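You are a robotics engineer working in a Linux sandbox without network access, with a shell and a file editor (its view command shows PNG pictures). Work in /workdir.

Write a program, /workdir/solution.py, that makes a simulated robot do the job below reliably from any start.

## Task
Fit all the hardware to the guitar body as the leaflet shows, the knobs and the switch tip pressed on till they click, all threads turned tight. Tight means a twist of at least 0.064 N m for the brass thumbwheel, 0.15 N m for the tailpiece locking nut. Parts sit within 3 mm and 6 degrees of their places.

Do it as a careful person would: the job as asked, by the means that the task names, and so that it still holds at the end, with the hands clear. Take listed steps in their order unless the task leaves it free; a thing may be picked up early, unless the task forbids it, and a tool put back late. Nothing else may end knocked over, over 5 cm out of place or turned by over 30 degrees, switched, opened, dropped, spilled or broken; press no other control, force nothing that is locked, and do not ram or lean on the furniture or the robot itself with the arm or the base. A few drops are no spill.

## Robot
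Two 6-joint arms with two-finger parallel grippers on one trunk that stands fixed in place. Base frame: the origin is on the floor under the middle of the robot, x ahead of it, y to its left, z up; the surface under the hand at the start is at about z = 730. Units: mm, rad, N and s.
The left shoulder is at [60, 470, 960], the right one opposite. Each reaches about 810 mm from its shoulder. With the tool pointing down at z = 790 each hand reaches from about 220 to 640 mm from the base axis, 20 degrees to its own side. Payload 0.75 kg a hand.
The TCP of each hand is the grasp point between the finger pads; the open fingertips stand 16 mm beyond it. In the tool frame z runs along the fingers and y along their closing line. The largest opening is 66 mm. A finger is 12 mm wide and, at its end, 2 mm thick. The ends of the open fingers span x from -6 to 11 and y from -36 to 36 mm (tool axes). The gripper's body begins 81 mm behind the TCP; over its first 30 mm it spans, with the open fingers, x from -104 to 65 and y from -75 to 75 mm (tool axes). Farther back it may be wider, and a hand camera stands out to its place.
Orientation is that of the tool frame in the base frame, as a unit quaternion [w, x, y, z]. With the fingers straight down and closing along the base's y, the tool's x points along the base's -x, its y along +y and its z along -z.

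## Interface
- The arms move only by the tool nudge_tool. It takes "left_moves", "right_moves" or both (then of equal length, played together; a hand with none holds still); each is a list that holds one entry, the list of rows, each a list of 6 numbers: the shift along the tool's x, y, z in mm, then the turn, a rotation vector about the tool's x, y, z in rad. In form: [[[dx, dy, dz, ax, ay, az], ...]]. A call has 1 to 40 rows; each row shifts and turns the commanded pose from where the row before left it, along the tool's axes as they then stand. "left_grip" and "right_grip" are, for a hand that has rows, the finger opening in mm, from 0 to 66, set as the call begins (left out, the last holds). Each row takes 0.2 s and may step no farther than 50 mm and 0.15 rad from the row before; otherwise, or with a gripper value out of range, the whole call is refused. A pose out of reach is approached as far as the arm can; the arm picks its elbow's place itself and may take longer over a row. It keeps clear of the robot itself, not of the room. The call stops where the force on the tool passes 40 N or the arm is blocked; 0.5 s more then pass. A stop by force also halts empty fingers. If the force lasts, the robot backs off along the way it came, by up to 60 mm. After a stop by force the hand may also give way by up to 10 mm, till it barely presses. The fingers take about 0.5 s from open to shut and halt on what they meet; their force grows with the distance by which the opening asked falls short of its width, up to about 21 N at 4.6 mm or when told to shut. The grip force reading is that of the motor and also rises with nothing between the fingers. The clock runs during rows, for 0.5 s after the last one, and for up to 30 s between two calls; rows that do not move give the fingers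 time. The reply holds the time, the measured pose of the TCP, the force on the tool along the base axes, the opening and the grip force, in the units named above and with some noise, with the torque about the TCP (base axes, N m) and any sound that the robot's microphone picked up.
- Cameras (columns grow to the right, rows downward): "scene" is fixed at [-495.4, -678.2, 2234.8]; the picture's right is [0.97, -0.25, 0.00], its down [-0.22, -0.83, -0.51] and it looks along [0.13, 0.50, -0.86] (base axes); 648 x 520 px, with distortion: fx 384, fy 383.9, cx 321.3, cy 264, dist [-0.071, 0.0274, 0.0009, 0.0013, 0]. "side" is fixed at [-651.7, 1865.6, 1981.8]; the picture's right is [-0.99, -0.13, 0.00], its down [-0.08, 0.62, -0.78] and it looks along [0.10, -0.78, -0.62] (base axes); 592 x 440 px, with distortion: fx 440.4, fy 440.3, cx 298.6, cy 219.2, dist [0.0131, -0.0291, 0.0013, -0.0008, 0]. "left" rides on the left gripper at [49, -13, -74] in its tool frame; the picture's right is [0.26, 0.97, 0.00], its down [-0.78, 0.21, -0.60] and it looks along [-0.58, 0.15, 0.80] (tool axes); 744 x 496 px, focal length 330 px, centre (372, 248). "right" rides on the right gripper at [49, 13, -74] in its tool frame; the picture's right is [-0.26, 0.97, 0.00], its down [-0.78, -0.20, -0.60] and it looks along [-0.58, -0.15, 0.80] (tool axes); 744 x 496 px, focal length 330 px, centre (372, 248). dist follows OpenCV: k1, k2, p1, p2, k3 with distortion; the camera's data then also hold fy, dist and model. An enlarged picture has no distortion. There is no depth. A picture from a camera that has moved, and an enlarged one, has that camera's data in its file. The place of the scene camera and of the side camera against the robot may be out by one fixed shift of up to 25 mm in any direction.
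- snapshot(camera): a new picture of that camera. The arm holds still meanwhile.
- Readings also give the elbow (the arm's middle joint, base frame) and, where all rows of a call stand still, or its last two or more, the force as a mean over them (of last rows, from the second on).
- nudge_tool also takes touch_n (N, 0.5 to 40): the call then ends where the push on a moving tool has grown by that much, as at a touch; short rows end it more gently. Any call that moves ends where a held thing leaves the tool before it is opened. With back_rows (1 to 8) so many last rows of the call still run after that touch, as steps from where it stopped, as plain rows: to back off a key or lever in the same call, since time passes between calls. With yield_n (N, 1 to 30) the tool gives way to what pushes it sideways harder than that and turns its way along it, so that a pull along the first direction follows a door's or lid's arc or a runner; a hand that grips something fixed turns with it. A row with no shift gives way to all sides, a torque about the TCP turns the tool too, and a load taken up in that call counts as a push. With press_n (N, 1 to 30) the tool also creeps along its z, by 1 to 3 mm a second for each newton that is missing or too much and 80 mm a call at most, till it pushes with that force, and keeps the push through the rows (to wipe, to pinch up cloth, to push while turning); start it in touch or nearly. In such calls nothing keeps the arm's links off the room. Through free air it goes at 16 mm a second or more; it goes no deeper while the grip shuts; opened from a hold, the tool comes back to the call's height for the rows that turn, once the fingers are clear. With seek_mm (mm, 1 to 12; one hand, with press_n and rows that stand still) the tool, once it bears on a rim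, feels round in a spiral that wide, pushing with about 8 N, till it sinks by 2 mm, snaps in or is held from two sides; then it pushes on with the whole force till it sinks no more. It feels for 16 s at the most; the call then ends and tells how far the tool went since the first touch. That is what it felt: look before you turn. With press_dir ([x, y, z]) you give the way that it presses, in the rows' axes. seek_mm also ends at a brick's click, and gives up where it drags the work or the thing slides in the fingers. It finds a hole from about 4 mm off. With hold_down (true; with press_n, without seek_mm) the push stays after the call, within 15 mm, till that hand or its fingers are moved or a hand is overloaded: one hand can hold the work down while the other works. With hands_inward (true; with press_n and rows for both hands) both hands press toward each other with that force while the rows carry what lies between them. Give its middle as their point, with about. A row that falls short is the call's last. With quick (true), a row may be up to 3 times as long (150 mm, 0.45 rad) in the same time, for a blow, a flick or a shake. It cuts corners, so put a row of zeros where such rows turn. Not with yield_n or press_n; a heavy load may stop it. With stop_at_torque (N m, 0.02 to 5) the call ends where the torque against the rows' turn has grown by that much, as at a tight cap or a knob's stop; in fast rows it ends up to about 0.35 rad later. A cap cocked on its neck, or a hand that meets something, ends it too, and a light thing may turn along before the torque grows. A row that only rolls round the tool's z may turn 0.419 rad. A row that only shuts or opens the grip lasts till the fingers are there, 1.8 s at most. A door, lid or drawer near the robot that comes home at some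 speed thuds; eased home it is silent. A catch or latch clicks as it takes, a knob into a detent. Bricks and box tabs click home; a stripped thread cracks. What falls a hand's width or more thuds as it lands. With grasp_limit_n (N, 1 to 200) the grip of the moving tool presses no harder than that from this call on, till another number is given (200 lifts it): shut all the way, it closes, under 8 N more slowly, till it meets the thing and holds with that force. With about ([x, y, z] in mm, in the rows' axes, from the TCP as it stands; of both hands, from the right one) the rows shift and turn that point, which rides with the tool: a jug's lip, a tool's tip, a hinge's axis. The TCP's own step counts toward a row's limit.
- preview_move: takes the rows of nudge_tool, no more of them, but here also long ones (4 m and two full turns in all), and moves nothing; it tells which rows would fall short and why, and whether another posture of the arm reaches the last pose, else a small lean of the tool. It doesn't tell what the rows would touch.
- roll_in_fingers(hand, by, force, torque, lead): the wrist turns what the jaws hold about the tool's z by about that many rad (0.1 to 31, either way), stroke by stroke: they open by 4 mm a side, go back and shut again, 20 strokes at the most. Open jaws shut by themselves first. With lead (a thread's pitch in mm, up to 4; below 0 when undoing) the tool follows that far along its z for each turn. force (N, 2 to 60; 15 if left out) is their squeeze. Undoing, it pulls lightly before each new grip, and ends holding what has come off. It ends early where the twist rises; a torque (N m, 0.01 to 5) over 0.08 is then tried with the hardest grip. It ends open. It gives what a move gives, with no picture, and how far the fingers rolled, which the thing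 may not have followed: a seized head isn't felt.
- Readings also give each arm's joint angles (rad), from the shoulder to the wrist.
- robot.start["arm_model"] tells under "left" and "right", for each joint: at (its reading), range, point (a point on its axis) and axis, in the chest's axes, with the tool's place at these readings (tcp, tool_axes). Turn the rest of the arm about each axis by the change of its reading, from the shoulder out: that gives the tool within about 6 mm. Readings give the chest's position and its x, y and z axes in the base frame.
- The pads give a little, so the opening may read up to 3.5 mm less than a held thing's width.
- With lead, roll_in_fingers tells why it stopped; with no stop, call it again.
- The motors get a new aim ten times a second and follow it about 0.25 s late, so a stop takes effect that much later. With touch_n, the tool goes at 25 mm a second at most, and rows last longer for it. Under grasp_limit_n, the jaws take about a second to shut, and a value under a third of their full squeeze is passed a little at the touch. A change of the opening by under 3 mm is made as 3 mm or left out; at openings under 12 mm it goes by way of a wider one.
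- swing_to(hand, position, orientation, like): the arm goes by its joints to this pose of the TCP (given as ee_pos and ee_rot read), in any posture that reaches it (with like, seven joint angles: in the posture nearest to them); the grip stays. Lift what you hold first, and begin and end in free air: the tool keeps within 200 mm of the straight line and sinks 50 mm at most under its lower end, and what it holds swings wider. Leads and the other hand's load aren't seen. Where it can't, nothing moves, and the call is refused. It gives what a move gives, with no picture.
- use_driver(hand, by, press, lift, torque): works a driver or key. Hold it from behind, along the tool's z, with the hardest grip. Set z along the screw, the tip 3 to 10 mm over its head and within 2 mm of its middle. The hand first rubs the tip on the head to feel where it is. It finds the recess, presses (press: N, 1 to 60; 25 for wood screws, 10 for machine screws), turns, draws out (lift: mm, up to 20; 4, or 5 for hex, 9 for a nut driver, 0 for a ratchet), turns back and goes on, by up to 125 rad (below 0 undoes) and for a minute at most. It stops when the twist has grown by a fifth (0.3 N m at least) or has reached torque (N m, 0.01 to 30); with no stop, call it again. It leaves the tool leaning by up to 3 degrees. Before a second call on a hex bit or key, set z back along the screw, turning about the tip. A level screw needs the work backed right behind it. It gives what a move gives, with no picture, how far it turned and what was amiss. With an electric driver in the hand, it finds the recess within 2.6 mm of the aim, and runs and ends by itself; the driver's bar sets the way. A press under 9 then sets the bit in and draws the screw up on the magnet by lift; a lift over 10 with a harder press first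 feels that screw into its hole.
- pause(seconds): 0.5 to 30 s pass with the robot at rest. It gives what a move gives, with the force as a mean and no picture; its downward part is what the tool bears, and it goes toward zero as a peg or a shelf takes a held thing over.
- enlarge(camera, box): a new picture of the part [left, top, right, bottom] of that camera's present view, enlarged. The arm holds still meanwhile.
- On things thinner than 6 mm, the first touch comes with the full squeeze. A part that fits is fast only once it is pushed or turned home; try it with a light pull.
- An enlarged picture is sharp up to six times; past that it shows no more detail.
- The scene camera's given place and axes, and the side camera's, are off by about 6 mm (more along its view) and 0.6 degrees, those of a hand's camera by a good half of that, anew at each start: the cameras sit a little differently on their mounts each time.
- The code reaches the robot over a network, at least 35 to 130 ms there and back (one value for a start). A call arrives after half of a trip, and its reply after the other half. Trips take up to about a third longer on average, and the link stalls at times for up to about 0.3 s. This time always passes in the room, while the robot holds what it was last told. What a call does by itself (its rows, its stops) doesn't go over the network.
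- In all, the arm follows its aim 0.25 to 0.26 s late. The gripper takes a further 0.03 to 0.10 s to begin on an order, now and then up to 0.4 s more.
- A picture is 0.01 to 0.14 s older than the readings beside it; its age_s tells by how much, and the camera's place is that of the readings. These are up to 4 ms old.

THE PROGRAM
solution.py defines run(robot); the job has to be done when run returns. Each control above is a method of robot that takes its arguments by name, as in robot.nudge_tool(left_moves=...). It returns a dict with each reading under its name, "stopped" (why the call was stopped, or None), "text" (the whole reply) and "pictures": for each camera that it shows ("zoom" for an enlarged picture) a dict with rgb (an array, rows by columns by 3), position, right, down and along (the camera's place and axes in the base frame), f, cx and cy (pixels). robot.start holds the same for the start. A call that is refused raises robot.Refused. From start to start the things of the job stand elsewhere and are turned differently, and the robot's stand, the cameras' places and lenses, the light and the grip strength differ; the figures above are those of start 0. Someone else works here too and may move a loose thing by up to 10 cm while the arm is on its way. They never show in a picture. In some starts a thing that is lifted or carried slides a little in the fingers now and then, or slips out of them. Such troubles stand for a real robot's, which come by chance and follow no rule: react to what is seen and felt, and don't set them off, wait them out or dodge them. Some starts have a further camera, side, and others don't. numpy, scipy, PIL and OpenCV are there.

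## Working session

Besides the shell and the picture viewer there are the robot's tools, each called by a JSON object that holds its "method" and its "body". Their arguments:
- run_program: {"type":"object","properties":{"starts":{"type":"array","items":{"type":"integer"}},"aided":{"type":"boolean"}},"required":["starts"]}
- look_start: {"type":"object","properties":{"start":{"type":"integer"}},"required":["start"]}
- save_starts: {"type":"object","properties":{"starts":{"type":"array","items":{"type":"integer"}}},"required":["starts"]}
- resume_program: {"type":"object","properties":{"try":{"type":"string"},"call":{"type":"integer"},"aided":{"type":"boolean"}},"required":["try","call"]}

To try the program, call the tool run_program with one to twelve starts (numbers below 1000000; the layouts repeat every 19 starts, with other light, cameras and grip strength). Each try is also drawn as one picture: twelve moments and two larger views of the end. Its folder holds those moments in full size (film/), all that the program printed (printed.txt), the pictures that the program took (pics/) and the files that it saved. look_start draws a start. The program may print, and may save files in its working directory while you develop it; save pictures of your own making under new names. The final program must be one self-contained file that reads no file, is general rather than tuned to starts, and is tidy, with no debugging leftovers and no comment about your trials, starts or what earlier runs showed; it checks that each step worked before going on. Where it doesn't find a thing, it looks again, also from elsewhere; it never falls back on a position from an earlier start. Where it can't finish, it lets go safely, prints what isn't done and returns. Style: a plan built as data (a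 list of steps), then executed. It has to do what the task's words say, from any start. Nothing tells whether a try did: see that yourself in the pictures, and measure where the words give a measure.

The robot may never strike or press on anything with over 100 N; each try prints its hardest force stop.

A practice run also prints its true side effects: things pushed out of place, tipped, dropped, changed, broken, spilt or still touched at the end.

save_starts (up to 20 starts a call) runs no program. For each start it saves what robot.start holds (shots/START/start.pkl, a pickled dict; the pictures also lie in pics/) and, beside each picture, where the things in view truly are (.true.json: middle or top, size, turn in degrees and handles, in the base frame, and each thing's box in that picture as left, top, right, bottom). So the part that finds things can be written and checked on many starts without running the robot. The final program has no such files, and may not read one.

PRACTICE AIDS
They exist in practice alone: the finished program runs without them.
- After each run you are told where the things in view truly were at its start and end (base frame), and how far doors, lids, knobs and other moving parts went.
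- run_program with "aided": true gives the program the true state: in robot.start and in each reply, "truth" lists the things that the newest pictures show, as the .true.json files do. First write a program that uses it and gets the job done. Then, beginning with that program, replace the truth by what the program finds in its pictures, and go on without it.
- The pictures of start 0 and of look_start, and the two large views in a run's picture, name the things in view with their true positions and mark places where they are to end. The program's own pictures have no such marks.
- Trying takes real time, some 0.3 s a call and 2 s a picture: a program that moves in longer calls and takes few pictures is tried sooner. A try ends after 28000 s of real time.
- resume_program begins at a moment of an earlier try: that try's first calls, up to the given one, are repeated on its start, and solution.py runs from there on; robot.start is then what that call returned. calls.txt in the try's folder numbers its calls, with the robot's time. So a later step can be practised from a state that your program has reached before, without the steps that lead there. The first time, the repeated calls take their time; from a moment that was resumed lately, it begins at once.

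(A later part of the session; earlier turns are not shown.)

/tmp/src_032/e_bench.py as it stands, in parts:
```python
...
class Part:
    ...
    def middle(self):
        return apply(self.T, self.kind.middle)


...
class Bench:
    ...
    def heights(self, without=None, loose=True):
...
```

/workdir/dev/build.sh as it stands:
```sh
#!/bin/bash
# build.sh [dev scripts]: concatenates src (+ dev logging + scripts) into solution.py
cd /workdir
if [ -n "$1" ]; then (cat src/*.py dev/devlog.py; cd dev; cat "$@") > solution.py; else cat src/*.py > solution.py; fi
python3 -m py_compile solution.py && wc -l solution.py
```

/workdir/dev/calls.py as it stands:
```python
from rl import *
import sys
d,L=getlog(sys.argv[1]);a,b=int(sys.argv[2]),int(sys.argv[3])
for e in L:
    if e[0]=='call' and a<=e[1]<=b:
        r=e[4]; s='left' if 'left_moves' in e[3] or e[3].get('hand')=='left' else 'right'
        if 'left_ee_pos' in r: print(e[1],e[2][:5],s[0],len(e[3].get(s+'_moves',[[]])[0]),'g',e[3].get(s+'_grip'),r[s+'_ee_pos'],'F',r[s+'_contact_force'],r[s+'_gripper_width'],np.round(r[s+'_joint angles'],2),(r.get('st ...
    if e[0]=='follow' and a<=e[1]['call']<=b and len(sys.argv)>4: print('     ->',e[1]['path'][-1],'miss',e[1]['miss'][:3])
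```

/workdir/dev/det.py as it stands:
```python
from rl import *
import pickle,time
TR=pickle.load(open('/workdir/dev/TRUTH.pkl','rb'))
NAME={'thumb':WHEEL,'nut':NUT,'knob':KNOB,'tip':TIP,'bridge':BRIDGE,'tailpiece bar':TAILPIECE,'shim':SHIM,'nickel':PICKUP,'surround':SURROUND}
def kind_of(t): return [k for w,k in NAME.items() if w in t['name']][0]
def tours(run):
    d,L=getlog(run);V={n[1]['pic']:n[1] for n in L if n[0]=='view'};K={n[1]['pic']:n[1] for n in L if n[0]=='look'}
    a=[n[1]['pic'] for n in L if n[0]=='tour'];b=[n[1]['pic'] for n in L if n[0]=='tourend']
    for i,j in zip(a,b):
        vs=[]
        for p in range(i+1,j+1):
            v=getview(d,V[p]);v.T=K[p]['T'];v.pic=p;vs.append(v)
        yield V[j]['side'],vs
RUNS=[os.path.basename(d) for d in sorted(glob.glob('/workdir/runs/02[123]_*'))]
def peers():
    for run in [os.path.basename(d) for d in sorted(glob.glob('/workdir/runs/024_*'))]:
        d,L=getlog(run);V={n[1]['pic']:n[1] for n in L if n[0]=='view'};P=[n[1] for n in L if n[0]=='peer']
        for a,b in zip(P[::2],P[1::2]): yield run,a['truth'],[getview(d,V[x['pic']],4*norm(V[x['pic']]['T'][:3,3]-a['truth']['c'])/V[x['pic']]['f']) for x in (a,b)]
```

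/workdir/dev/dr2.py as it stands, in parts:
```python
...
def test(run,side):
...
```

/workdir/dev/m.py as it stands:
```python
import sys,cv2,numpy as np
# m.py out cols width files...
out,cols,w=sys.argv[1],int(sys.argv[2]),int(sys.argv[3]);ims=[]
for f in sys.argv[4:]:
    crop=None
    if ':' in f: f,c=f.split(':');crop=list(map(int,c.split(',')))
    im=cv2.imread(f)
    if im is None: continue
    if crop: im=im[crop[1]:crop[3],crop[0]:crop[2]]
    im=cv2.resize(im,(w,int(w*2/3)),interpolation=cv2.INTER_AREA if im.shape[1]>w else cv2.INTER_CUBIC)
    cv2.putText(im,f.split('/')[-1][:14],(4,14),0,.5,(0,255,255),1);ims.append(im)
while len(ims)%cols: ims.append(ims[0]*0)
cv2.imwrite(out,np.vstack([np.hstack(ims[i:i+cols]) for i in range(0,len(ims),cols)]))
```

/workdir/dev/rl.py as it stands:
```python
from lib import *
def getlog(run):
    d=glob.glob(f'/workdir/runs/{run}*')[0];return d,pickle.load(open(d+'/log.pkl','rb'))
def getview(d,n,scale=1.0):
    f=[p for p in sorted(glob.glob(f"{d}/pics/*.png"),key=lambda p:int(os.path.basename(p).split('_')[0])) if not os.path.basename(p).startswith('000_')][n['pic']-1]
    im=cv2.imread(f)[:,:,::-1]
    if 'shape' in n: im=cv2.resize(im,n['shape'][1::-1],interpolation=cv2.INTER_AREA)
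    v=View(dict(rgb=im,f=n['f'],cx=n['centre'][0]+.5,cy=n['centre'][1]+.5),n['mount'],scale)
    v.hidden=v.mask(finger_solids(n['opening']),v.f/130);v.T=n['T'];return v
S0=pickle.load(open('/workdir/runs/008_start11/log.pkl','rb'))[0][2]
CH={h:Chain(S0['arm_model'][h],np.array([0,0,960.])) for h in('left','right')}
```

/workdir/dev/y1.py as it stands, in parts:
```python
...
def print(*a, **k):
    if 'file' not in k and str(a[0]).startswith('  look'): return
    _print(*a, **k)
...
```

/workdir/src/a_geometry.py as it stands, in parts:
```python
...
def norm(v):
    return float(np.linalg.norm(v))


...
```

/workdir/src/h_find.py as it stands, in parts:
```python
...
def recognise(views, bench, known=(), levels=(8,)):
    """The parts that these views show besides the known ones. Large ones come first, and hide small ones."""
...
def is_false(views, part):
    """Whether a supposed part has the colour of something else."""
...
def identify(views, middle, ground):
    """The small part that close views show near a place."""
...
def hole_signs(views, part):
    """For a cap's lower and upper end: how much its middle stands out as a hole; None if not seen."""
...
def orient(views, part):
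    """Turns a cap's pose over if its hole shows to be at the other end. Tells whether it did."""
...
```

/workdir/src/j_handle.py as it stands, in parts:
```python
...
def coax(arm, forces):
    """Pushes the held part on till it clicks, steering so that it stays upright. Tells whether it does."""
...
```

```bash
cd /workdir/dev; export PYTHONPATH=$PYTHONPATH:.; sed -i '1d' ../src/a_geometry.py; head -12 ../src/a_geometry.py; cat t2.py | head -30; cat t3.py | head -30
```

```text
from contextlib import suppress
from dataclasses import dataclass
from itertools import product

import cv2
import numpy as np
from scipy.interpolate import CubicSpline
from scipy.spatial.transform import Rotation


class Trouble(Exception):
    """A step didn't work out."""
from rl import *
np.set_printoptions(precision=1,suppress=True,linewidth=200)
R=[]
for run in (1007,1009,1010,1012,1013,1024):
  d,L=getlog(f'032_start{run}'); rows=[]
  for e in L:
    if e[0]=='follow' and e[1]['side']=='left':
        n=e[1]; ch=CH['left']; P=np.vstack([n['q0'],n['path']]); dq=np.diff(P,axis=0)
        # last monotone stretch
        way=np.sign(dq[-1]); run_=np.zeros(6)
        for j in range(6):
            for k in range(len(dq)-1,-1,-1):
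                if np.sign(dq[k,j])!=way[j]: break
                run_[j]+=abs(dq[k,j])
        if min(run_[1:3])<0.04: continue
        q=n['q']; droop=DROOP*ch.jacobian(q,(0,0,-130))[2]; lead=FRICTION+.38*abs(droop)
        res=q-(n['aim']-droop-way*lead)      # joint overshoot against nominal model
        b=q[2]-ch.crook; drdb=-ch.upper*ch.fore*np.sin(b)/np.sqrt(ch.upper**2+ch.fore**2+2*ch.upper*ch.fore*np.cos(b))
        rows.append((n['call'],b,res[2]*drdb,(res[1]+res[2]/2)*1e3,way[1],way[2],res[1]*1e3,res[2]*1e3))
  rows=np.array(rows); R.append(rows)
  print(run,'radial mm by time',np.array([np.median(c[:,2]) for c in np.array_split(rows,12)]),'swing',np.array([np.median(c[:,3]) for c in np.array_split(rows,6)]))
R=np.vstack(R)
for lo,hi in ((.3,.5),(.5,.7),(.7,1),(1,1.4),(1.4,2.6)):
    for w in (-1,1):
        m=(R[:,1]>lo)&(R[:,1]<hi)&(R[:,5]==w); m1=(R[:,1]>lo)&(R[:,1]<hi)&(R[:,4]==w)
        print(lo,hi,w,m.sum(),'elbow res %.1f sd %.1f'%(np.median(R[m,7]),R[m,7].std()),'radial %.2f sd %.2f'%(np.median(R[m,2]),R[m,2].std()),'| shoulder %.1f sd %.1f'%(np.median(R[m1,6]),R[m1,6].std()))
from rl import *
np.set_printoptions(precision=1,suppress=True,linewidth=200)
for run in (1007,1013):
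  d,L=getlog(f'032_start{run}'); ch=CH['left']; C={}; out=[]; last=None
  for e in L:
    if e[0]=='call':
        k=e[3]
        if e[2]=='swing_to' and k['hand']=='left':
            T=pose(k['position'],Rotation.from_quat(np.roll(k['orientation'],-1)).as_matrix()); C={n:T for n in (4,3)}
        elif 'left_moves' in k:
            for r in k['left_moves'][0]:
                for n in C: C[n]=C[n]@pose(np.round(r[:3],1),rot(np.round(r[3:],n)))
    if e[0]=='follow' and e[1]['side']=='left':
        n=e[1]; q=n['q']; droop=DROOP*ch.jacobian(q,(0,0,-130))[2]
        out.append(np.r_[(q-n['aim']+droop)*1e3,(ch.inverse(C[4])-n['aim'])*1e3,(ch.inverse(C[3])-n['aim'])*1e3])
  for c in np.array_split(np.array(out),6): m=np.median(c,0); print(m[:6],m[6:12],m[12:])
```

```bash
cd /workdir/dev; export PYTHONPATH=$PYTHONPATH:.; cat > t5.py <<'E'
from det import *
import sys
g=Bench().heights(loose=False)
if 'p' in sys.argv[1]:
  for run,t,vs in peers():
    p=identify(vs,np.array(t['c'],float),g); s=hole_signs(vs,p); orient(vs,p)
    print(run[4:],t['name'][-10:],t['tilt'],t['yaw'],'->',p.kind.name[-5:],p.colour,'%.2f'%p.merit,[x and round(float(x),2) for x in s],p.oriented,p.T[:3,2].round(1),is_false(vs,p))
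if 't' in sys.argv[1]:
  for run in RUNS[int(sys.argv[2])::2]:
    L=int(run.split('start')[1])%19; t0=time.time(); out=[]
    for side,vs in tours(run):
        if side!='left': continue
        found=recognise(vs,Bench())
        tr=[t for t in TR[L] if t['c'][1]>100]
        miss=[(t['name'][-6:],t['tilt']) for t in tr if not any(p.kind is kind_of(t) and norm(p.middle[:2]-t['c'][:2])<5 and p.merit>0.58 for p in found)]
        false=[(p.kind.name[-5:],p.middle.round().tolist(),round(float(p.merit),2)) for p in found if p.merit>0.45 and not any(p.kind is kind_of(t) and norm(p.middle[:2]-t['c'][:2])<5 for t in tr)]
        print(run[4:],len(found),'miss',miss,'false',false,'%.0fs'%(time.time()-t0)); break
E
python3 t5.py p; (python3 t5.py t 0 > /tmp/a.txt & python3 t5.py t 1 >/tmp/b.txt; wait; cat /tmp/a.txt /tmp/b.txt)
```

```text
start40 olume knob 26 102.0 -> knob white 0.76 [None, 0.0] True [-0.   0.4  0.9] False
start43 ocking nut 90 -1.0 -> g nut  0.55 [None, None] False [ 0.  1. -0.] False
start43  tone knob 0 -79.0 -> knob black 0.77 [None, 0.0] True [ 0. -0.  1.] False
start43 switch tip 90 176.0 -> h tip  0.65 [None, None] False [ 0.  1. -0.] False
start44 olume knob 27 -98.0 -> knob white 0.75 [None, 0.0] True [-0.5  0.   0.9] False
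start44  tone knob 0 93.0 -> knob black 0.76 [None, 0.0] True [ 0. -0.  1.] False
start44  tone knob 0 63.0 -> knob black 0.83 [None, 0.0] True [-0. -0.  1.] False
start44 switch tip 180 -152.0 -> h tip  0.50 [None, 0.59] True [-0. -0. -1.] False
start44  tone knob 0 93.0 -> knob black 0.75 [None, -0.0] True [ 0. -0.  1.] False
start45 ocking nut 90 2.0 -> g nut  0.63 [None, None] False [-0.  1. -0.] False
start45  tone knob 31 -17.0 -> knob black 0.77 [None, 0.0] True [-0.5 -0.   0.9] False
start45 switch tip 90 -23.0 -> h tip  0.53 [None, 0.19] True [-0.8 -0.6  0. ] False
start48 ocking nut 37 158.0 -> g nut  0.69 [None, 0.0] True [0.1 0.6 0.8] False
start48 olume knob 0 -161.0 -> knob white 0.78 [None, -0.0] True [ 0. -0.  1.] False
start48 olume knob 0 -151.0 -> knob white 0.82 [None, 0.0] True [0. 0. 1.] False
start48 switch tip 90 -112.0 -> h tip  0.79 [0.23, 0.0] True [ 0.4  0.9 -0. ] False
start48  tone knob 0 -175.0 -> knob black 0.78 [None, 0.0] True [ 0. -0.  1.] False
start52 ocking nut 90 6.0 -> g nut  0.63 [None, None] False [-0.1  1.  -0. ] False
start52 switch tip 90 -149.0 -> h tip  0.74 [0.18, 0.0] True [0.9 0.5 0. ] False
start55 olume knob 0 -77.0 -> knob white 0.60 [None, 0.0] True [-0. -0.  1.] False
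start55  tone knob 30 176.0 -> knob black 0.80 [None, -0.0] True [-0.5 -0.   0.9] False
start56 ocking nut 90 -176.0 -> g nut  0.59 [None, None] False [-0.1  1.   0. ] False
start56 olume knob 0 -75.0 -> knob white 0.80 [None, 0.0] True [ 0. -0.  1.] False
start56 olume knob 0 -79.0 -> knob white 0.79 [None, 0.0] True [0. 0. 1.] False
start56  tone knob 0 167.0 -> knob black 0.81 [None, 0.0] True [ 0. -0.  1.] False
start56  tone knob 0 -69.0 -> knob black 0.57 [None, -0.0] True [-0. -0.  1.] False
start56 switch tip 90 -154.0 -> h tip  0.57 [None, None] False [-0.4  0.9 -0. ] False
start3 17 miss [('ch tip', 90)] false [] 11s
start19 14 miss [] false [] 11s
start21 13 miss [('ch tip', 90)] false [] 13s
start25 16 miss [('bwheel', 0), ('ch tip', 180)] false [] 14s
start27 19 miss [('ch tip', 90)] false [] 8s
start29 14 miss [('ng nut', 37)] false [] 10s
start31 20 miss [('bwheel', 0)] false [('knob', [113.0, 284.0, 12.0], 0.51), ('knob', [113.0, 251.0, 15.0], 0.47), ('g nut', [114.0, 302.0, 9.0], 0.46)] 10s
start33 12 miss [('ng nut', 90)] false [('g nut', [98.0, 278.0, 8.0], 0.5)] 17s
start35 14 miss [] false [] 9s
start37 14 miss [('ng nut', 90)] false [] 16s
start5 15 miss [] false [] 12s
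start20 13 miss [('ng nut', 0)] false [] 14s
start23 14 miss [('bwheel', 0), ('ch tip', 90)] false [] 12s
start26 12 miss [] false [] 10s
start28 16 miss [('bwheel', 0), ('e knob', 0)] false [('g nut', [98.0, 302.0, 9.0], 0.47)] 12s
start30 15 miss [('ch tip', 90)] false [('knob', [-180.0, 97.0, 4.0], 0.78)] 13s
start32 14 miss [('bwheel', 0), ('e knob', 0)] false [] 17s
start34 14 miss [] false [] 11s
start36 14 miss [] false [] 11s
```

```bash
cd /workdir; dev/build.sh y1.py
```

```text
2384 solution.py
```

{"method": "run_program", "body": {"starts": [359,355,348,344,345,358,349,351], "aided": true}}

```text
start 359: the program ran to its end; ended at 427 s after 213 calls; force stops 0; side effects: none; picture: runs/034_start359/film.png
truly, at the start (base frame, mm): maple pickup shim middle [439.0, -158.0, 743.0], turned -90.0 degrees; nickel pickup middle [540.0, -158.0, 749.0], turned -90.0 degrees; pickup surround middle [650.0, -158.0, 750.0], turned -90.0 degrees; maple pickup shim middle [392.0, -285.0, 740.0], turned -52.0 degrees; nickel pickup middle [562.0, -304.0, 740.0], turned 66.0 degrees; pickup surround middle [650.0, -234.0, 750.0], turned -90.0 degrees; six-saddle bridge middle [632.0, 390.0, 752.0], turned 0.0 degrees; tailpiece bar middle [678.0, 390.0, 754.0], turned 0.0 degrees; brass thumbwheel middle [582.0, 440.0, 749.0], turned 90.0 degrees; tailpiece locking nut middle [530.0, 428.0, 745.0], turned 90.0 degrees; brass thumbwheel middle [582.0, 388.0, 749.0], turned 90.0 degrees; tailpiece locking nut middle [546.0, 367.0, 745.0], turned 175.0 degrees; white volume knob middle [476.0, 365.0, 746.0], turned -14.0 degrees; white volume knob middle [365.0, 330.0, 737.0], turned -77.0 degrees; black tone knob middle [423.0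, 351.0, 746.0], turned 156.0 degrees; black tone knob middle [370.0, 422.0, 742.0], turned 176.0 degrees
truly, at the end (base frame, mm): maple pickup shim middle [439.0, -158.0, 743.0], turned -90.0 degrees; nickel pickup middle [540.0, -158.0, 749.0], turned -90.0 degrees; pickup surround middle [650.0, -158.0, 750.0], turned -90.0 degrees; maple pickup shim middle [392.0, -285.0, 740.0], turned -52.0 degrees; nickel pickup middle [562.0, -304.0, 740.0], turned 66.0 degrees; pickup surround middle [650.0, -234.0, 750.0], turned -90.0 degrees; six-saddle bridge middle [632.0, 390.0, 752.0], turned 0.0 degrees; tailpiece bar middle [678.0, 390.0, 754.0], turned 0.0 degrees; tailpiece locking nut middle [530.0, 428.0, 745.0], turned 90.0 degrees; white volume knob middle [476.0, 365.0, 746.0], turned -14.0 degrees; white volume knob middle [457.0, 132.0, 791.0], turned -71.0 degrees; black tone knob middle [423.0, 351.0, 746.0], turned 156.0 degrees; black tone knob middle [370.0, 422.0, 742.0], turned 176.0 degrees; sunburst guitar body middle [549.0, 100.0, 771.0], turned -90.0 degrees; teal job board middle [544.0, 100.0, 740.0], turned -90.0 degrees; mailer front wall middle [443.0, 100.0, 525.0], turned to 0.0 degrees (shut 90.0, open 0.0)
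truly, parts that move: mailer left front ear turns from 90 (shut) to 0 (open) degrees: -0 at the start, -0 to -0 on the way, -0 at the end; mailer front wall turns from 90 (shut) to 0 (open) degrees: 0 at the start, 0 to 0 on the way, 0 at the end; mailer right front ear turns from 90 (shut) to 0 (open) degrees: -0 at the start, -0 to -0 on the way, -0 at the end
switch tip at (88, -134): the fingers don't get down
switch tip at (88, -134): the fingers meet something on their way down
switch tip at (88, -134): the fingers don't get down
switch tip at (88, -134): the fingers don't get down
SKIPPED switch tip at (88, -134)
ended 
rss 230 calls 213 pics 49 t 426.7 real 638 cpu 94

start 355: the program ran to its end; ended at 381 s after 225 calls; force stops 0; side effects: none; picture: runs/034_start355/film.png
truly, at the start (base frame, mm): maple pickup shim middle [389.0, -158.0, 743.0], turned -90.0 degrees; nickel pickup middle [490.0, -158.0, 749.0], turned -90.0 degrees; pickup surround middle [600.0, -158.0, 750.0], turned -90.0 degrees; maple pickup shim middle [341.0, -241.0, 743.0], turned 149.0 degrees; nickel pickup middle [487.0, -277.0, 747.0], turned 83.0 degrees; pickup surround middle [600.0, -234.0, 750.0], turned -90.0 degrees; six-saddle bridge middle [582.0, 390.0, 752.0], turned 0.0 degrees; tailpiece bar middle [628.0, 390.0, 754.0], turned 0.0 degrees; brass thumbwheel middle [532.0, 440.0, 749.0], turned 90.0 degrees; tailpiece locking nut middle [480.0, 428.0, 745.0], turned 90.0 degrees; brass thumbwheel middle [532.0, 388.0, 749.0], turned 90.0 degrees; tailpiece locking nut middle [480.0, 464.0, 745.0], turned -137.0 degrees; white volume knob middle [376.0, 357.0, 746.0], turned -47.0 degrees; white volume knob middle [311.0, 394.0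, 737.0], turned 24.0 degrees; black tone knob middle [312.0, 289.0, 737.0], turned 37.0 degrees; black tone knob middle [371.0, 435.0, 746.0], turned -112.0 degrees
truly, at the end (base frame, mm): maple pickup shim middle [389.0, -158.0, 743.0], turned -90.0 degrees; nickel pickup middle [490.0, -158.0, 749.0], turned -90.0 degrees; pickup surround middle [600.0, -158.0, 750.0], turned -90.0 degrees; maple pickup shim middle [341.0, -241.0, 743.0], turned 149.0 degrees; nickel pickup middle [487.0, -278.0, 747.0], turned 84.0 degrees; pickup surround middle [600.0, -234.0, 750.0], turned -90.0 degrees; six-saddle bridge middle [582.0, 390.0, 752.0], turned 0.0 degrees; tailpiece bar middle [628.0, 390.0, 754.0], turned 0.0 degrees; tailpiece locking nut middle [480.0, 428.0, 745.0], turned 90.0 degrees; white volume knob middle [407.0, 132.0, 791.0], turned -43.0 degrees; white volume knob middle [311.0, 394.0, 737.0], turned 24.0 degrees; black tone knob middle [312.0, 289.0, 737.0], turned 37.0 degrees; black tone knob middle [371.0, 435.0, 746.0], turned -112.0 degrees; sunburst guitar body middle [499.0, 100.0, 771.0], turned -90.0 degrees; teal job board middle [494.0, 100.0, 740.0], turned -90.0 degrees; mailer front wall middle [393.0, 100.0, 525.0], turned to 0.0 degrees (shut 90.0, open 0.0)
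truly, parts that move: mailer left front ear turns from 90 (shut) to 0 (open) degrees: -0 at the start, -0 to -0 on the way, -0 at the end; mailer front wall turns from 90 (shut) to 0 (open) degrees: 0 at the start, 0 to 0 on the way, 0 at the end
ended 
rss 211 calls 225 pics 69 t 381.1 real 597 cpu 63

start 348: the program ran to its end; ended at 395 s after 234 calls; force stops 0; side effects: none; picture: runs/034_start348/film.png
truly, at the start (base frame, mm): maple pickup shim middle [358.0, -273.0, 743.0], turned 16.0 degrees; nickel pickup middle [453.0, -260.0, 749.0], turned -63.0 degrees; pickup surround middle [550.0, -258.0, 750.0], turned -90.0 degrees; maple pickup shim middle [351.0, -361.0, 743.0], turned -126.0 degrees; nickel pickup middle [451.0, -388.0, 745.0], turned 88.0 degrees; pickup surround middle [550.0, -334.0, 750.0], turned -90.0 degrees; six-saddle bridge middle [532.0, 290.0, 752.0], turned 0.0 degrees; tailpiece bar middle [578.0, 290.0, 754.0], turned 0.0 degrees; brass thumbwheel middle [482.0, 340.0, 749.0], turned 90.0 degrees; tailpiece locking nut middle [443.0, 332.0, 745.0], turned -150.0 degrees; brass thumbwheel middle [482.0, 288.0, 749.0], turned 90.0 degrees; tailpiece locking nut middle [430.0, 276.0, 745.0], turned 90.0 degrees; white volume knob middle [302.0, 340.0, 746.0], turned 71.0 degrees; white volume knob middle [269.0, 215.0, 742.0], turned -98.0 degrees; black tone knob middle [480.0, 388.0, 737.0], turned 93.0 degrees; black tone knob middle [373.0, 388.0, 737.0], turned 63.0 degrees
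truly, at the end (base frame, mm): maple pickup shim middle [358.0, -273.0, 743.0], turned 16.0 degrees; nickel pickup middle [453.0, -260.0, 749.0], turned -63.0 degrees; pickup surround middle [550.0, -258.0, 750.0], turned -90.0 degrees; maple pickup shim middle [351.0, -361.0, 743.0], turned -126.0 degrees; nickel pickup middle [451.0, -388.0, 745.0], turned 88.0 degrees; pickup surround middle [550.0, -334.0, 750.0], turned -90.0 degrees; six-saddle bridge middle [532.0, 290.0, 752.0], turned 0.0 degrees; tailpiece bar middle [578.0, 290.0, 754.0], turned 0.0 degrees; brass thumbwheel middle [482.0, 340.0, 749.0], turned 90.0 degrees; tailpiece locking nut middle [443.0, 332.0, 745.0], turned -150.0 degrees; brass thumbwheel middle [482.0, 288.0, 749.0], turned 90.0 degrees; tailpiece locking nut middle [430.0, 276.0, 745.0], turned 90.0 degrees; white volume knob middle [302.0, 340.0, 746.0], turned 71.0 degrees; white volume knob middle [357.0, 32.0, 791.0], turned -68.0 degrees; black tone knob middle [480.0, 388.0, 737.0], turned 93.0 degrees; black tone knob middle [373.0, 388.0, 737.0], turned 63.0 degrees
ended 
rss 203 calls 234 pics 66 t 394.4 real 578 cpu 74

start 344: the program ran to its end; ended at 520 s after 337 calls; force stops 0; side effects: none; picture: runs/034_start344/film.png
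truly, at the start (base frame, mm): maple pickup shim middle [389.0, -258.0, 743.0], turned -90.0 degrees; nickel pickup middle [490.0, -258.0, 749.0], turned -90.0 degrees; pickup surround middle [600.0, -258.0, 750.0], turned -90.0 degrees; maple pickup shim middle [321.0, -371.0, 740.0], turned 0.0 degrees; nickel pickup middle [508.0, -362.0, 749.0], turned -147.0 degrees; pickup surround middle [600.0, -334.0, 750.0], turned -90.0 degrees; six-saddle bridge middle [582.0, 290.0, 752.0], turned 0.0 degrees; tailpiece bar middle [628.0, 290.0, 754.0], turned 0.0 degrees; brass thumbwheel middle [532.0, 340.0, 749.0], turned 90.0 degrees; tailpiece locking nut middle [480.0, 328.0, 745.0], turned 90.0 degrees; brass thumbwheel middle [532.0, 288.0, 749.0], turned 90.0 degrees; tailpiece locking nut middle [480.0, 276.0, 745.0], turned 90.0 degrees; white volume knob middle [418.0, 381.0, 742.0], turned 102.0 degrees; white volume knob middle [437.0, 330.0, 746.0], turned -62.0 degrees; black tone knob middle [373.0, 250.0, 746.0], turned -141.0 degrees; black tone knob middle [425.0, 230.0, 746.0], turned -85.0 degrees
truly, at the end (base frame, mm): maple pickup shim middle [389.0, -258.0, 743.0], turned -90.0 degrees; nickel pickup middle [490.0, -258.0, 749.0], turned -90.0 degrees; pickup surround middle [600.0, -258.0, 750.0], turned -90.0 degrees; maple pickup shim middle [320.0, -371.0, 740.0], turned 0.0 degrees; nickel pickup middle [508.0, -362.0, 749.0], turned -147.0 degrees; pickup surround middle [600.0, -334.0, 750.0], turned -90.0 degrees; six-saddle bridge middle [582.0, 290.0, 752.0], turned 0.0 degrees; tailpiece bar middle [628.0, 290.0, 754.0], turned 0.0 degrees; brass thumbwheel middle [532.0, 340.0, 749.0], turned 90.0 degrees; brass thumbwheel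 middle [532.0, 288.0, 749.0], turned 90.0 degrees; tailpiece locking nut middle [480.0, 276.0, 745.0], turned 90.0 degrees; white volume knob middle [419.0, 381.0, 741.0], turned 103.0 degrees; white volume knob middle [407.0, 32.0, 791.0], turned -35.0 degrees; black tone knob middle [373.0, 250.0, 746.0], turned -142.0 degrees; black tone knob middle [425.0, 230.0, 746.0], turned -85.0 degrees; sunburst guitar body middle [499.0, 0.0, 771.0], turned -90.0 degrees
truly, parts that move: mailer left front ear turns from 90 (shut) to 0 (open) degrees: -0 at the start, -0 to -0 on the way, -0 at the end; mailer front wall turns from 90 (shut) to 0 (open) degrees: 0 at the start, 0 to 0 on the way, 0 at the end
ended 
rss 227 calls 337 pics 85 t 520.1 real 810 cpu 87

start 345: the program ran to its end; ended at 368 s after 217 calls; force stops 0; side effects: none; picture: runs/034_start345/film.png
truly, at the start (base frame, mm): maple pickup shim middle [419.0, -261.0, 743.0], turned 122.0 degrees; nickel pickup middle [540.0, -258.0, 749.0], turned -90.0 degrees; pickup surround middle [650.0, -258.0, 750.0], turned -90.0 degrees; maple pickup shim middle [428.0, -351.0, 743.0], turned -32.0 degrees; nickel pickup middle [540.0, -334.0, 749.0], turned -90.0 degrees; pickup surround middle [650.0, -334.0, 750.0], turned -90.0 degrees; six-saddle bridge middle [632.0, 290.0, 752.0], turned 0.0 degrees; tailpiece bar middle [678.0, 290.0, 754.0], turned 0.0 degrees; brass thumbwheel middle [582.0, 340.0, 749.0], turned 90.0 degrees; tailpiece locking nut middle [530.0, 328.0, 745.0], turned 90.0 degrees; brass thumbwheel middle [582.0, 288.0, 749.0], turned 90.0 degrees; tailpiece locking nut middle [530.0, 276.0, 745.0], turned 90.0 degrees; white volume knob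 middle [369.0, 193.0, 742.0], turned -102.0 degrees; white volume knob middle [420.0, 255.0, 746.0], turned -18.0 degrees; black tone knob middle [472.0, 234.0, 746.0], turned 132.0 degrees; black tone knob middle [487.0, 388.0, 737.0], turned 178.0 degrees
truly, at the end (base frame, mm): maple pickup shim middle [419.0, -261.0, 743.0], turned 122.0 degrees; nickel pickup middle [540.0, -258.0, 749.0], turned -90.0 degrees; pickup surround middle [650.0, -258.0, 750.0], turned -90.0 degrees; maple pickup shim middle [428.0, -351.0, 743.0], turned -32.0 degrees; nickel pickup middle [540.0, -334.0, 749.0], turned -90.0 degrees; pickup surround middle [650.0, -334.0, 750.0], turned -90.0 degrees; six-saddle bridge middle [632.0, 290.0, 752.0], turned 0.0 degrees; tailpiece bar middle [678.0, 290.0, 754.0], turned 0.0 degrees; white volume knob middle [457.0, 32.0, 791.0], turned -30.0 degrees; white volume knob middle [420.0, 255.0, 746.0], turned -18.0 degrees; black tone knob middle [472.0, 234.0, 746.0], turned 132.0 degrees; black tone knob middle [487.0, 388.0, 737.0], turned 178.0 degrees; switch tip middle [637.0, -134.0, 795.0], turned -62.0 degrees; sunburst guitar body middle [549.0, 0.0, 771.0], turned -90.0 degrees; teal job board middle [544.0, 0.0, 740.0], turned -90.0 degrees; mailer front wall middle [443.0, 0.0, 525.0], turned to 0.0 degrees (shut 90.0, open 0.0)
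truly, parts that move: mailer left front ear turns from 90 (shut) to 0 (open) degrees: -0 at the start, -0 to -0 on the way, -0 at the end; mailer front wall turns from 90 (shut) to 0 (open) degrees: 0 at the start, 0 to 0 on the way, 0 at the end
ended 
rss 213 calls 217 pics 70 t 368.2 real 540 cpu 48

start 358: the program ran to its end; ended at 323 s after 189 calls; force stops 0; side effects: none; picture: runs/034_start358/film.png
truly, at the start (base frame, mm): maple pickup shim middle [353.0, -198.0, 743.0], turned -172.0 degrees; nickel pickup middle [490.0, -208.0, 749.0], turned -90.0 degrees; pickup surround middle [600.0, -208.0, 750.0], turned -90.0 degrees; maple pickup shim middle [362.0, -285.0, 743.0], turned -107.0 degrees; nickel pickup middle [490.0, -284.0, 749.0], turned -90.0 degrees; pickup surround middle [600.0, -284.0, 750.0], turned -90.0 degrees; six-saddle bridge middle [582.0, 340.0, 752.0], turned 0.0 degrees; tailpiece bar middle [628.0, 340.0, 754.0], turned 0.0 degrees; brass thumbwheel middle [532.0, 390.0, 749.0], turned 90.0 degrees; tailpiece locking nut middle [480.0, 378.0, 745.0], turned 90.0 degrees; brass thumbwheel middle [532.0, 338.0, 749.0], turned 90.0 degrees; tailpiece locking nut middle [499.0, 324.0, 745.0], turned 96.0 degrees; white volume knob middle [436.0, 435.0, 737.0], turned 20.0 degrees; white volume knob middle [322.0, 303.0, 742.0], turned -167.0 degrees; black tone knob middle [335.0, 389.0, 746.0], turned -11.0 degrees; black tone knob middle [429.0, 310.0, 746.0], turned -51.0 degrees
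truly, at the end (base frame, mm): maple pickup shim middle [353.0, -198.0, 743.0], turned -172.0 degrees; nickel pickup middle [490.0, -208.0, 749.0], turned -90.0 degrees; pickup surround middle [600.0, -208.0, 750.0], turned -90.0 degrees; maple pickup shim middle [362.0, -285.0, 743.0], turned -107.0 degrees; nickel pickup middle [490.0, -284.0, 749.0], turned -90.0 degrees; pickup surround middle [600.0, -284.0, 750.0], turned -90.0 degrees; six-saddle bridge middle [582.0, 340.0, 752.0], turned 0.0 degrees; tailpiece bar middle [628.0, 340.0, 754.0], turned 0.0 degrees; white volume knob middle [436.0, 435.0, 737.0], turned 20.0 degrees; white volume knob middle [407.0, 82.0, 791.0], turned 19.0 degrees; black tone knob middle [335.0, 389.0, 746.0], turned -11.0 degrees; black tone knob middle [429.0, 310.0, 746.0], turned -51.0 degrees; sunburst guitar body middle [499.0, 50.0, 771.0], turned -90.0 degrees; teal job board middle [494.0, 50.0, 740.0], turned -90.0 degrees; yellow power plug middle [593.0, -499.0, 736.0], turned 92.0 degrees; green job board middle [554.0, 50.0, 453.0], turned -90.0 degrees
ended 
rss 212 calls 189 pics 57 t 322.6 real 492 cpu 51

start 349: the program ran to its end; ended at 505 s after 320 calls; force stops 0; side effects: none; picture: runs/034_start349/film.png
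truly, at the start (base frame, mm): maple pickup shim middle [451.0, -140.0, 743.0], turned 79.0 degrees; nickel pickup middle [460.0, -302.0, 740.0], turned -82.0 degrees; pickup surround middle [550.0, -158.0, 750.0], turned -90.0 degrees; maple pickup shim middle [339.0, -188.0, 743.0], turned 170.0 degrees; nickel pickup middle [440.0, -234.0, 749.0], turned -90.0 degrees; pickup surround middle [550.0, -234.0, 750.0], turned -90.0 degrees; six-saddle bridge middle [532.0, 390.0, 752.0], turned 0.0 degrees; tailpiece bar middle [578.0, 390.0, 754.0], turned 0.0 degrees; brass thumbwheel middle [482.0, 440.0, 749.0], turned 90.0 degrees; tailpiece locking nut middle [440.0, 486.0, 739.0], turned 2.0 degrees; brass thumbwheel middle [482.0, 388.0, 749.0], turned 90.0 degrees; tailpiece locking nut middle [430.0, 405.0, 745.0], turned 69.0 degrees; white volume knob middle [371.0, 336.0, 746.0], turned -138.0 degrees; black tone knob middle [270.0, 154.0, 742.0], turned -17.0 degrees; black tone knob middle [317.0, 329.0, 746.0], turned 69.0 degrees; sunburst guitar body middle [449.0, 100.0, 771.0], turned -90.0 degrees
truly, at the end (base frame, mm): maple pickup shim middle [451.0, -140.0, 743.0], turned 79.0 degrees; nickel pickup middle [460.0, -302.0, 740.0], turned -82.0 degrees; pickup surround middle [550.0, -158.0, 750.0], turned -90.0 degrees; maple pickup shim middle [339.0, -188.0, 743.0], turned 170.0 degrees; nickel pickup middle [440.0, -234.0, 749.0], turned -90.0 degrees; pickup surround middle [550.0, -234.0, 750.0], turned -90.0 degrees; six-saddle bridge middle [532.0, 390.0, 752.0], turned 0.0 degrees; tailpiece bar middle [578.0, 390.0, 754.0], turned 0.0 degrees; brass thumbwheel middle [482.0, 388.0, 749.0], turned 90.0 degrees; white volume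 knob middle [357.0, 132.0, 791.0], turned -156.0 degrees; black tone knob middle [270.0, 154.0, 742.0], turned -17.0 degrees; black tone knob middle [317.0, 329.0, 746.0], turned 69.0 degrees; sunburst guitar body middle [449.0, 100.0, 771.0], turned -90.0 degrees; teal job board middle [444.0, 100.0, 740.0], turned -90.0 degrees; mailer front wall middle [343.0, 100.0, 525.0], turned to 0.0 degrees (shut 90.0, open 0.0); yellow power plug middle [543.0, -449.0, 736.0], turned 92.0 degrees
truly, parts that move: mailer front wall turns from 90 (shut) to 0 (open) degrees: 0 at the start, 0 to 0 on the way, 0 at the end
switch tip at (88, -134): the switch tip at (88, -134) doesn't click home
ended 
rss 213 calls 320 pics 93 t 504.7 real 697 cpu 67

start 351: the program ran to its end; ended at 459 s after 266 calls; force stops 0; side effects: none; picture: runs/034_start351/film.png
truly, at the start (base frame, mm): maple pickup shim middle [413.0, -264.0, 743.0], turned -5.0 degrees; nickel pickup middle [540.0, -258.0, 749.0], turned -90.0 degrees; pickup surround middle [650.0, -258.0, 750.0], turned -90.0 degrees; maple pickup shim middle [409.0, -362.0, 743.0], turned -180.0 degrees; nickel pickup middle [540.0, -334.0, 749.0], turned -90.0 degrees; pickup surround middle [650.0, -334.0, 750.0], turned -90.0 degrees; six-saddle bridge middle [632.0, 290.0, 752.0], turned 0.0 degrees; tailpiece bar middle [678.0, 290.0, 754.0], turned 0.0 degrees; brass thumbwheel middle [582.0, 340.0, 749.0], turned 90.0 degrees; tailpiece locking nut middle [539.0, 361.0, 745.0], turned 130.0 degrees; brass thumbwheel middle [582.0, 288.0, 749.0], turned 90.0 degrees; tailpiece locking nut middle [530.0, 276.0, 745.0], turned 90.0 degrees; white volume knob middle [424.0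, 390.0, 737.0], turned 47.0 degrees; white volume knob middle [361.0, 372.0, 737.0], turned -128.0 degrees; black tone knob middle [362.0, 176.0, 737.0], turned 36.0 degrees; black tone knob middle [362.0, 73.0, 737.0], turned 154.0 degrees
truly, at the end (base frame, mm): maple pickup shim middle [413.0, -264.0, 743.0], turned -5.0 degrees; nickel pickup middle [540.0, -258.0, 749.0], turned -90.0 degrees; pickup surround middle [650.0, -258.0, 750.0], turned -90.0 degrees; maple pickup shim middle [409.0, -362.0, 743.0], turned -180.0 degrees; nickel pickup middle [540.0, -334.0, 749.0], turned -90.0 degrees; pickup surround middle [650.0, -334.0, 750.0], turned -90.0 degrees; six-saddle bridge middle [632.0, 290.0, 752.0], turned 0.0 degrees; tailpiece bar middle [678.0, 290.0, 754.0], turned 0.0 degrees; white volume knob middle [424.0, 390.0, 737.0], turned 47.0 degrees; white volume knob middle [457.0, 32.0, 791.0], turned 82.0 degrees; black tone knob middle [362.0, 176.0, 737.0], turned 36.0 degrees; black tone knob middle [362.0, 73.0, 737.0], turned 154.0 degrees; sunburst guitar body middle [549.0, 0.0, 771.0], turned -90.0 degrees; teal job board middle [544.0, 0.0, 740.0], turned -90.0 degrees; mailer front wall middle [443.0, 0.0, 525.0], turned to 0.0 degrees (shut 90.0, open 0.0); mailer left front ear middle [444.0, 108.0, 525.0], turned to -0.0 degrees (shut 90.0, open 0.0)
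truly, parts that move: mailer left front ear turns from 90 (shut) to 0 (open) degrees: -0 at the start, -0 to -0 on the way, -0 at the end; mailer front wall turns from 90 (shut) to 0 (open) degrees: 0 at the start, 0 to 0 on the way, 0 at the end; mailer right front ear turns from 90 (shut) to 0 (open) degrees: -0 at the start, -0 to -0 on the way, -0 at the end
ended 
rss 214 calls 266 pics 86 t 458.5 real 621 cpu 63
```

```bash
cd /workdir/runs; for s in 355 348 344 345 358 349 351; do echo "=== $s"; grep "^\[" 034_start$s/detail.txt | awk '/STEP white/{exit} {print}' | grep "INSERT\|measure\|tamp\|HEARD\|RECOV" | cut -c1-120; done; echo; grep "^\[" 034_start359/detail.txt | awk '/STEP white/{exit} /PICK/{p=1} p{print}' | grep -v "look" | cut -c1-120 | head -24
```

```text
=== 355
[119 262s]  INSERT tilt 35
[166 303s]   measure [0.6, 0.5, 5.3] [0.8, -1.1, -0.2] sup 0.81 False p 54 T[88.0, -134.0, 53.5] t0
[178 323s]    HEARD : snap
[180 326s]   tamp [88.3, -133.7, 68.8] -> 64.3
[183 327s]   measure [-0.3, -0.0, -0.0] [0.0, -0.2, 0.0] sup 0.95 True p 57 T[88.0, -134.0, 48.5] t2
=== 348
[136 293s]  INSERT tilt -50
[156 313s]    HEARD : snap
[162 318s]   measure [-0.1, -0.2, 0.1] [-0.0, -0.2, -0.1] sup 0.90 True p 45 T-
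=== 344
[138 303s]  INSERT tilt 34
[165 332s]    HEARD : snap
[171 338s]   measure [0.7, -0.0, 0.2] [1.0, -2.3, -0.1] sup 0.88 True p 52 T[88.0, -134.0, 48.5] t2
=== 345
[121 263s]  INSERT tilt -25
[176 316s]    HEARD : snap
[182 321s]   measure [-0.3, -0.0, 0.0] [-0.2, -0.4, -0.0] sup 0.93 True p 61 T[88.0, -134.0, 48.5] t2
=== 358
[118 233s]  INSERT tilt -26
[149 267s]    HEARD : snap
[155 272s]   measure [-0.3, -0.1, 0.1] [0.2, -0.0, 0.0] sup 0.83 True p 49 T[88.0, -134.0, 49.5] t2
=== 349
[126 267s]  INSERT tilt -54
[173 311s]   measure [-0.1, 0.2, 5.6] [0.4, -0.3, 0.0] sup 0.92 False p 59 T[88.0, -134.0, 54.5] t1
[196 350s]   tamp [87.8, -133.9, 69.1] -> 68.3
[199 351s]   measure [-0.5, 0.2, 0.4] [-0.1, -0.2, 0.0] sup 0.92 True p 62 T[88.0, -134.0, 53.5] t0
[211 378s]    HEARD : snap
[213 381s]   tamp [87.4, -133.8, 63.9] -> 63.4
[216 382s]   measure [0.3, 0.3, 5.1] [-1.4, 3.1, 0.0] sup 0.66 False p 65 T[88.0, -134.0, 48.5] t2
[226 394s]   tamp [89.1, -133.3, 68.6] -> 64.2
[229 396s]   measure [0.4, 0.3, 6.1] [-1.9, 3.6, 0.0] sup 0.65 False p 68 T[88.0, -134.0, 48.5] t1
[239 408s]   tamp [89.4, -133.2, 69.6] -> 65.0
[242 409s]   measure [0.3, 0.3, 5.5] [-2.0, 3.8, 0.0] sup 0.66 False p 71 T[88.0, -134.0, 48.5] t1
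[253 422s]   tamp [89.3, -133.2, 69.0] -> 64.8
[256 424s]   measure [0.3, 0.3, 5.4] [-1.8, 3.8, 0.0] sup 0.65 False p 74 T[88.0, -134.0, 48.5] t1
[256 424s] RECOVER the switch tip at (88, -134) doesn't click home
[260 425s]   measure [0.3, 0.3, 5.6] [-1.8, 3.9, 0.0] sup 0.65 False p 76 T[88.0, -134.0, 48.5] t1
[270 449s]   tamp [89.4, -133.2, 69.0] -> 67.2
[273 450s]   measure [-0.2, -0.1, -0.0] [0.2, -0.0, -0.0] sup 0.95 True p 79 T[88.0, -134.0, 48.5] t1
=== 351
[120 262s]  INSERT tilt 35
[167 301s]   measure [0.6, 0.3, 5.5] [0.5, -1.4, 0.0] sup 0.85 False p 54 T[88.0, -134.0, 54.5] t0
[179 320s]    HEARD : snap
[181 323s]   tamp [88.2, -133.9, 69.0] -> 63.5
[184 324s]   measure [-0.2, -0.1, -0.0] [0.1, 0.1, -0.0] sup 0.94 True p 57 T[88.0, -134.0, 48.5] t1

[77 164s]  PICK switch tip [-61.7, 368.0, 6.0] left tilt -11 cost 8.6
[82 182s]   seen switch tip [-61.8, 368.0, 6.2] [-0.31, -0.95, 0.03] merit 0.63 p 27 [None, None] 
[83 184s]   reach [-0.0, 0.4, -0.3] n 1
[86 188s]   reach [1.4, 0.6, 0.6] n 1
[89 191s]   hold [-0.0, 0.2, -1.3] [0.0, -1.1, -0.1] sup 0.83 w 9.5 p 28 [-56.6, 374.1, 29.5] T[-59.0, 368.0, 22.5] t90 
[89 191s]  STAGE [-130.0, -50.4, 5.5] [-0.94, -0.34, 0.0] tilt -6
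[95 200s]   hold [0.1, 0.0, -0.2] [-0.0, -0.6, 0.2] sup 0.79 w 9.5 p 30 [-130.4, -49.5, 20.0] T[-137.0, -51.0, 12.5] t93
[96 202s]    bring [-130.0, -50.4, 9.5] miss [0.2, 0.1, -0.3] z 9.2 Fz 4  T[-137.0, -52.0, 2.5] t93
[97 204s]    bring [-130.0, -50.4, 5.2] miss [0.7, -0.3, 0.8] z 5.9 Fz 4  T[-136.0, -53.0, -1.5] t94
[98 205s]    bring [-130.0, -50.4, 3.5] miss [0.7, -0.4, 2.5] z 6.0 Fz 5  T[-136.0, -53.0, -1.5] t93
[104 233s]  PICK switch tip [-136.3, -53.4, 5.5] right tilt 40 cost 5.9
[109 241s]   seen switch tip [-133.4, -55.2, 4.8] [-0.94, -0.35, 0.01] merit 0.71 p 32 [None, -0.01] 
[110 243s]   reach [-0.0, -0.6, -0.4] n 1
[119 254s]   reach [1.0, 1.9, 4.3] n 7
[119 254s] RECOVER the fingers don't get down
[121 258s] STEP switch tip at (88, -134)
[121 258s]  PICK switch tip [-133.4, -55.2, 4.8] right tilt -40 cost 6.9
[126 281s]   seen switch tip [-135.6, -53.6, 3.8] [-0.94, -0.35, -0.0] merit 0.68 p 34 [None, None] 
[127 283s]   reach [-1.5, -1.5, -3.5] n 1
[135 293s]   reach [1.1, 2.3, 5.4] n 6
[135 293s] RECOVER the fingers meet something on their way down
[137 297s] STEP switch tip at (88, -134)
[137 297s]  PICK switch tip [-135.6, -53.6, 3.8] right tilt 35 cost 8.6
[142 318s]   seen switch tip [-133.1, -55.1, 4.4] [-0.94, -0.35, 0.01] merit 0.70 p 36 [None, -0.01] 
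```

```bash
cd /workdir/runs/034_start359; grep "^\[" detail.txt | awk '/STEP white/{exit} /PICK/{p=1} p{print}' | grep "look\|seen\|RECOV\|reach" | cut -c1-130 | sed -n 6,40p; python3 ../../dev/calls.py 034_start359 109 119 | cut -c1-200; ls *.jpg | tr '\n' ' '; python3 ../../dev/m.py /tmp/m.png 3 520 032seen.jpg 034seen.jpg 036seen.jpg
```

```text
[108 241s]   look r G p 31 [('0.90', 62), ('1.00', 38)] [-1.0, -0.3, -2.1] slide [0.1, -0.1, -0.0] 
[109 241s]   seen switch tip [-133.4, -55.2, 4.8] [-0.94, -0.35, 0.01] merit 0.71 p 32 [None, -0.01] 
[110 243s]   reach [-0.0, -0.6, -0.4] n 1
[119 254s]   reach [1.0, 1.9, 4.3] n 7
[119 254s] RECOVER the fingers don't get down
[125 281s]   look r G p 33 [('1.00', 108), ('0.97', 37)] [1.5, -1.4, 1.6] slide [0.1, -0.1, -0.0] 
[126 281s]   seen switch tip [-135.6, -53.6, 3.8] [-0.94, -0.35, -0.0] merit 0.68 p 34 [None, None] 
[127 283s]   reach [-1.5, -1.5, -3.5] n 1
[135 293s]   reach [1.1, 2.3, 5.4] n 6
[135 293s] RECOVER the fingers meet something on their way down
[141 318s]   look r G p 35 [('0.90', 51), ('1.00', 39)] [-1.2, 1.3, -1.2] slide [0.1, -0.1, -0.0] 
[142 318s]   seen switch tip [-133.1, -55.1, 4.4] [-0.94, -0.35, 0.01] merit 0.70 p 36 [None, -0.01] 
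[144 321s]   reach [-0.4, -0.4, -1.5] n 2
[153 332s]   reach [1.3, 2.4, 4.9] n 7
[153 332s] RECOVER the fingers don't get down
[159 359s]   look r G p 37 [('1.00', 108), ('0.97', 38)] [1.0, -1.3, 1.0] slide [0.1, -0.2, -0.0] 
[160 359s]   seen switch tip [-135.8, -53.7, 4.1] [-0.93, -0.36, 0.01] merit 0.55 p 38 [None, None] 
[162 362s]   reach [-0.6, -1.2, -0.8] n 2
[171 374s]   reach [1.6, 3.7, 7.9] n 7
[171 374s] RECOVER the fingers don't get down
110 nudge r 6 g 27.0 [420.3, 36.0, 772.1] F [-5.2, -8.7, 4.3] 26.9 [ 1.1   0.93  0.    1.23 -0.84  0.64  1.33] 
111 nudge r 4 g None [420.4, 35.3, 762.0] F [-1.8, -4.9, 4.3] 26.9 [ 1.1   0.95  0.    1.23 -0.86  0.63  1.35] 
112 nudge r 3 g None [421.3, 37.4, 755.9] F [-4.9, -10.5, 5.2] 26.9 [ 1.1   0.96  0.    1.22 -0.87  0.62  1.37] 
113 nudge r 3 g None [421.5, 38.7, 755.9] F [-2.3, -4.7, 6.1] 26.9 [ 1.1   0.96  0.    1.22 -0.88  0.62  1.37] 
114 nudge r 3 g None [421.6, 38.9, 755.9] F [1.3, 2.7, 6.0] 26.9 [ 1.1   0.96  0.    1.22 -0.88  0.61  1.37] 
115 nudge r 3 g None [421.7, 38.9, 755.9] F [-1.5, -5.2, 6.3] 26.9 [ 1.1   0.96  0.    1.22 -0.88  0.61  1.37] 
116 nudge r 3 g None [421.6, 38.6, 755.9] F [-2.0, -5.3, 6.3] 27.4 [ 1.1   0.96  0.    1.22 -0.88  0.62  1.38] 
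117 nudge r 3 g None [421.4, 38.3, 755.9] F [-3.9, -6.3, 7.9] 27.2 [ 1.1   0.97  0.    1.22 -0.88  0.62  1.37] 
118 nudge r 3 g None [421.5, 38.5, 755.9] F [-1.9, -2.7, 9.7] 26.9 [ 1.1   0.97  0.    1.22 -0.88  0.62  1.38] 
119 nudge r 3 g None [421.5, 38.4, 756.0] F [-0.4, 0.4, 7.5] 27.2 [ 1.1   0.97  0.    1.21 -0.88  0.62  1.38] 
023id.jpg 025id.jpg 027seen.jpg 028hold.jpg 030hold.jpg 032seen.jpg 034seen.jpg 036seen.jpg 038seen.jpg 040seen.jpg 041hold.jpg 043hold.jpg 044hold.jpg 045hold.jpg 046hold.jpg 047hold.jpg 049meas.jpg look004.jpg look015.jpg 
```

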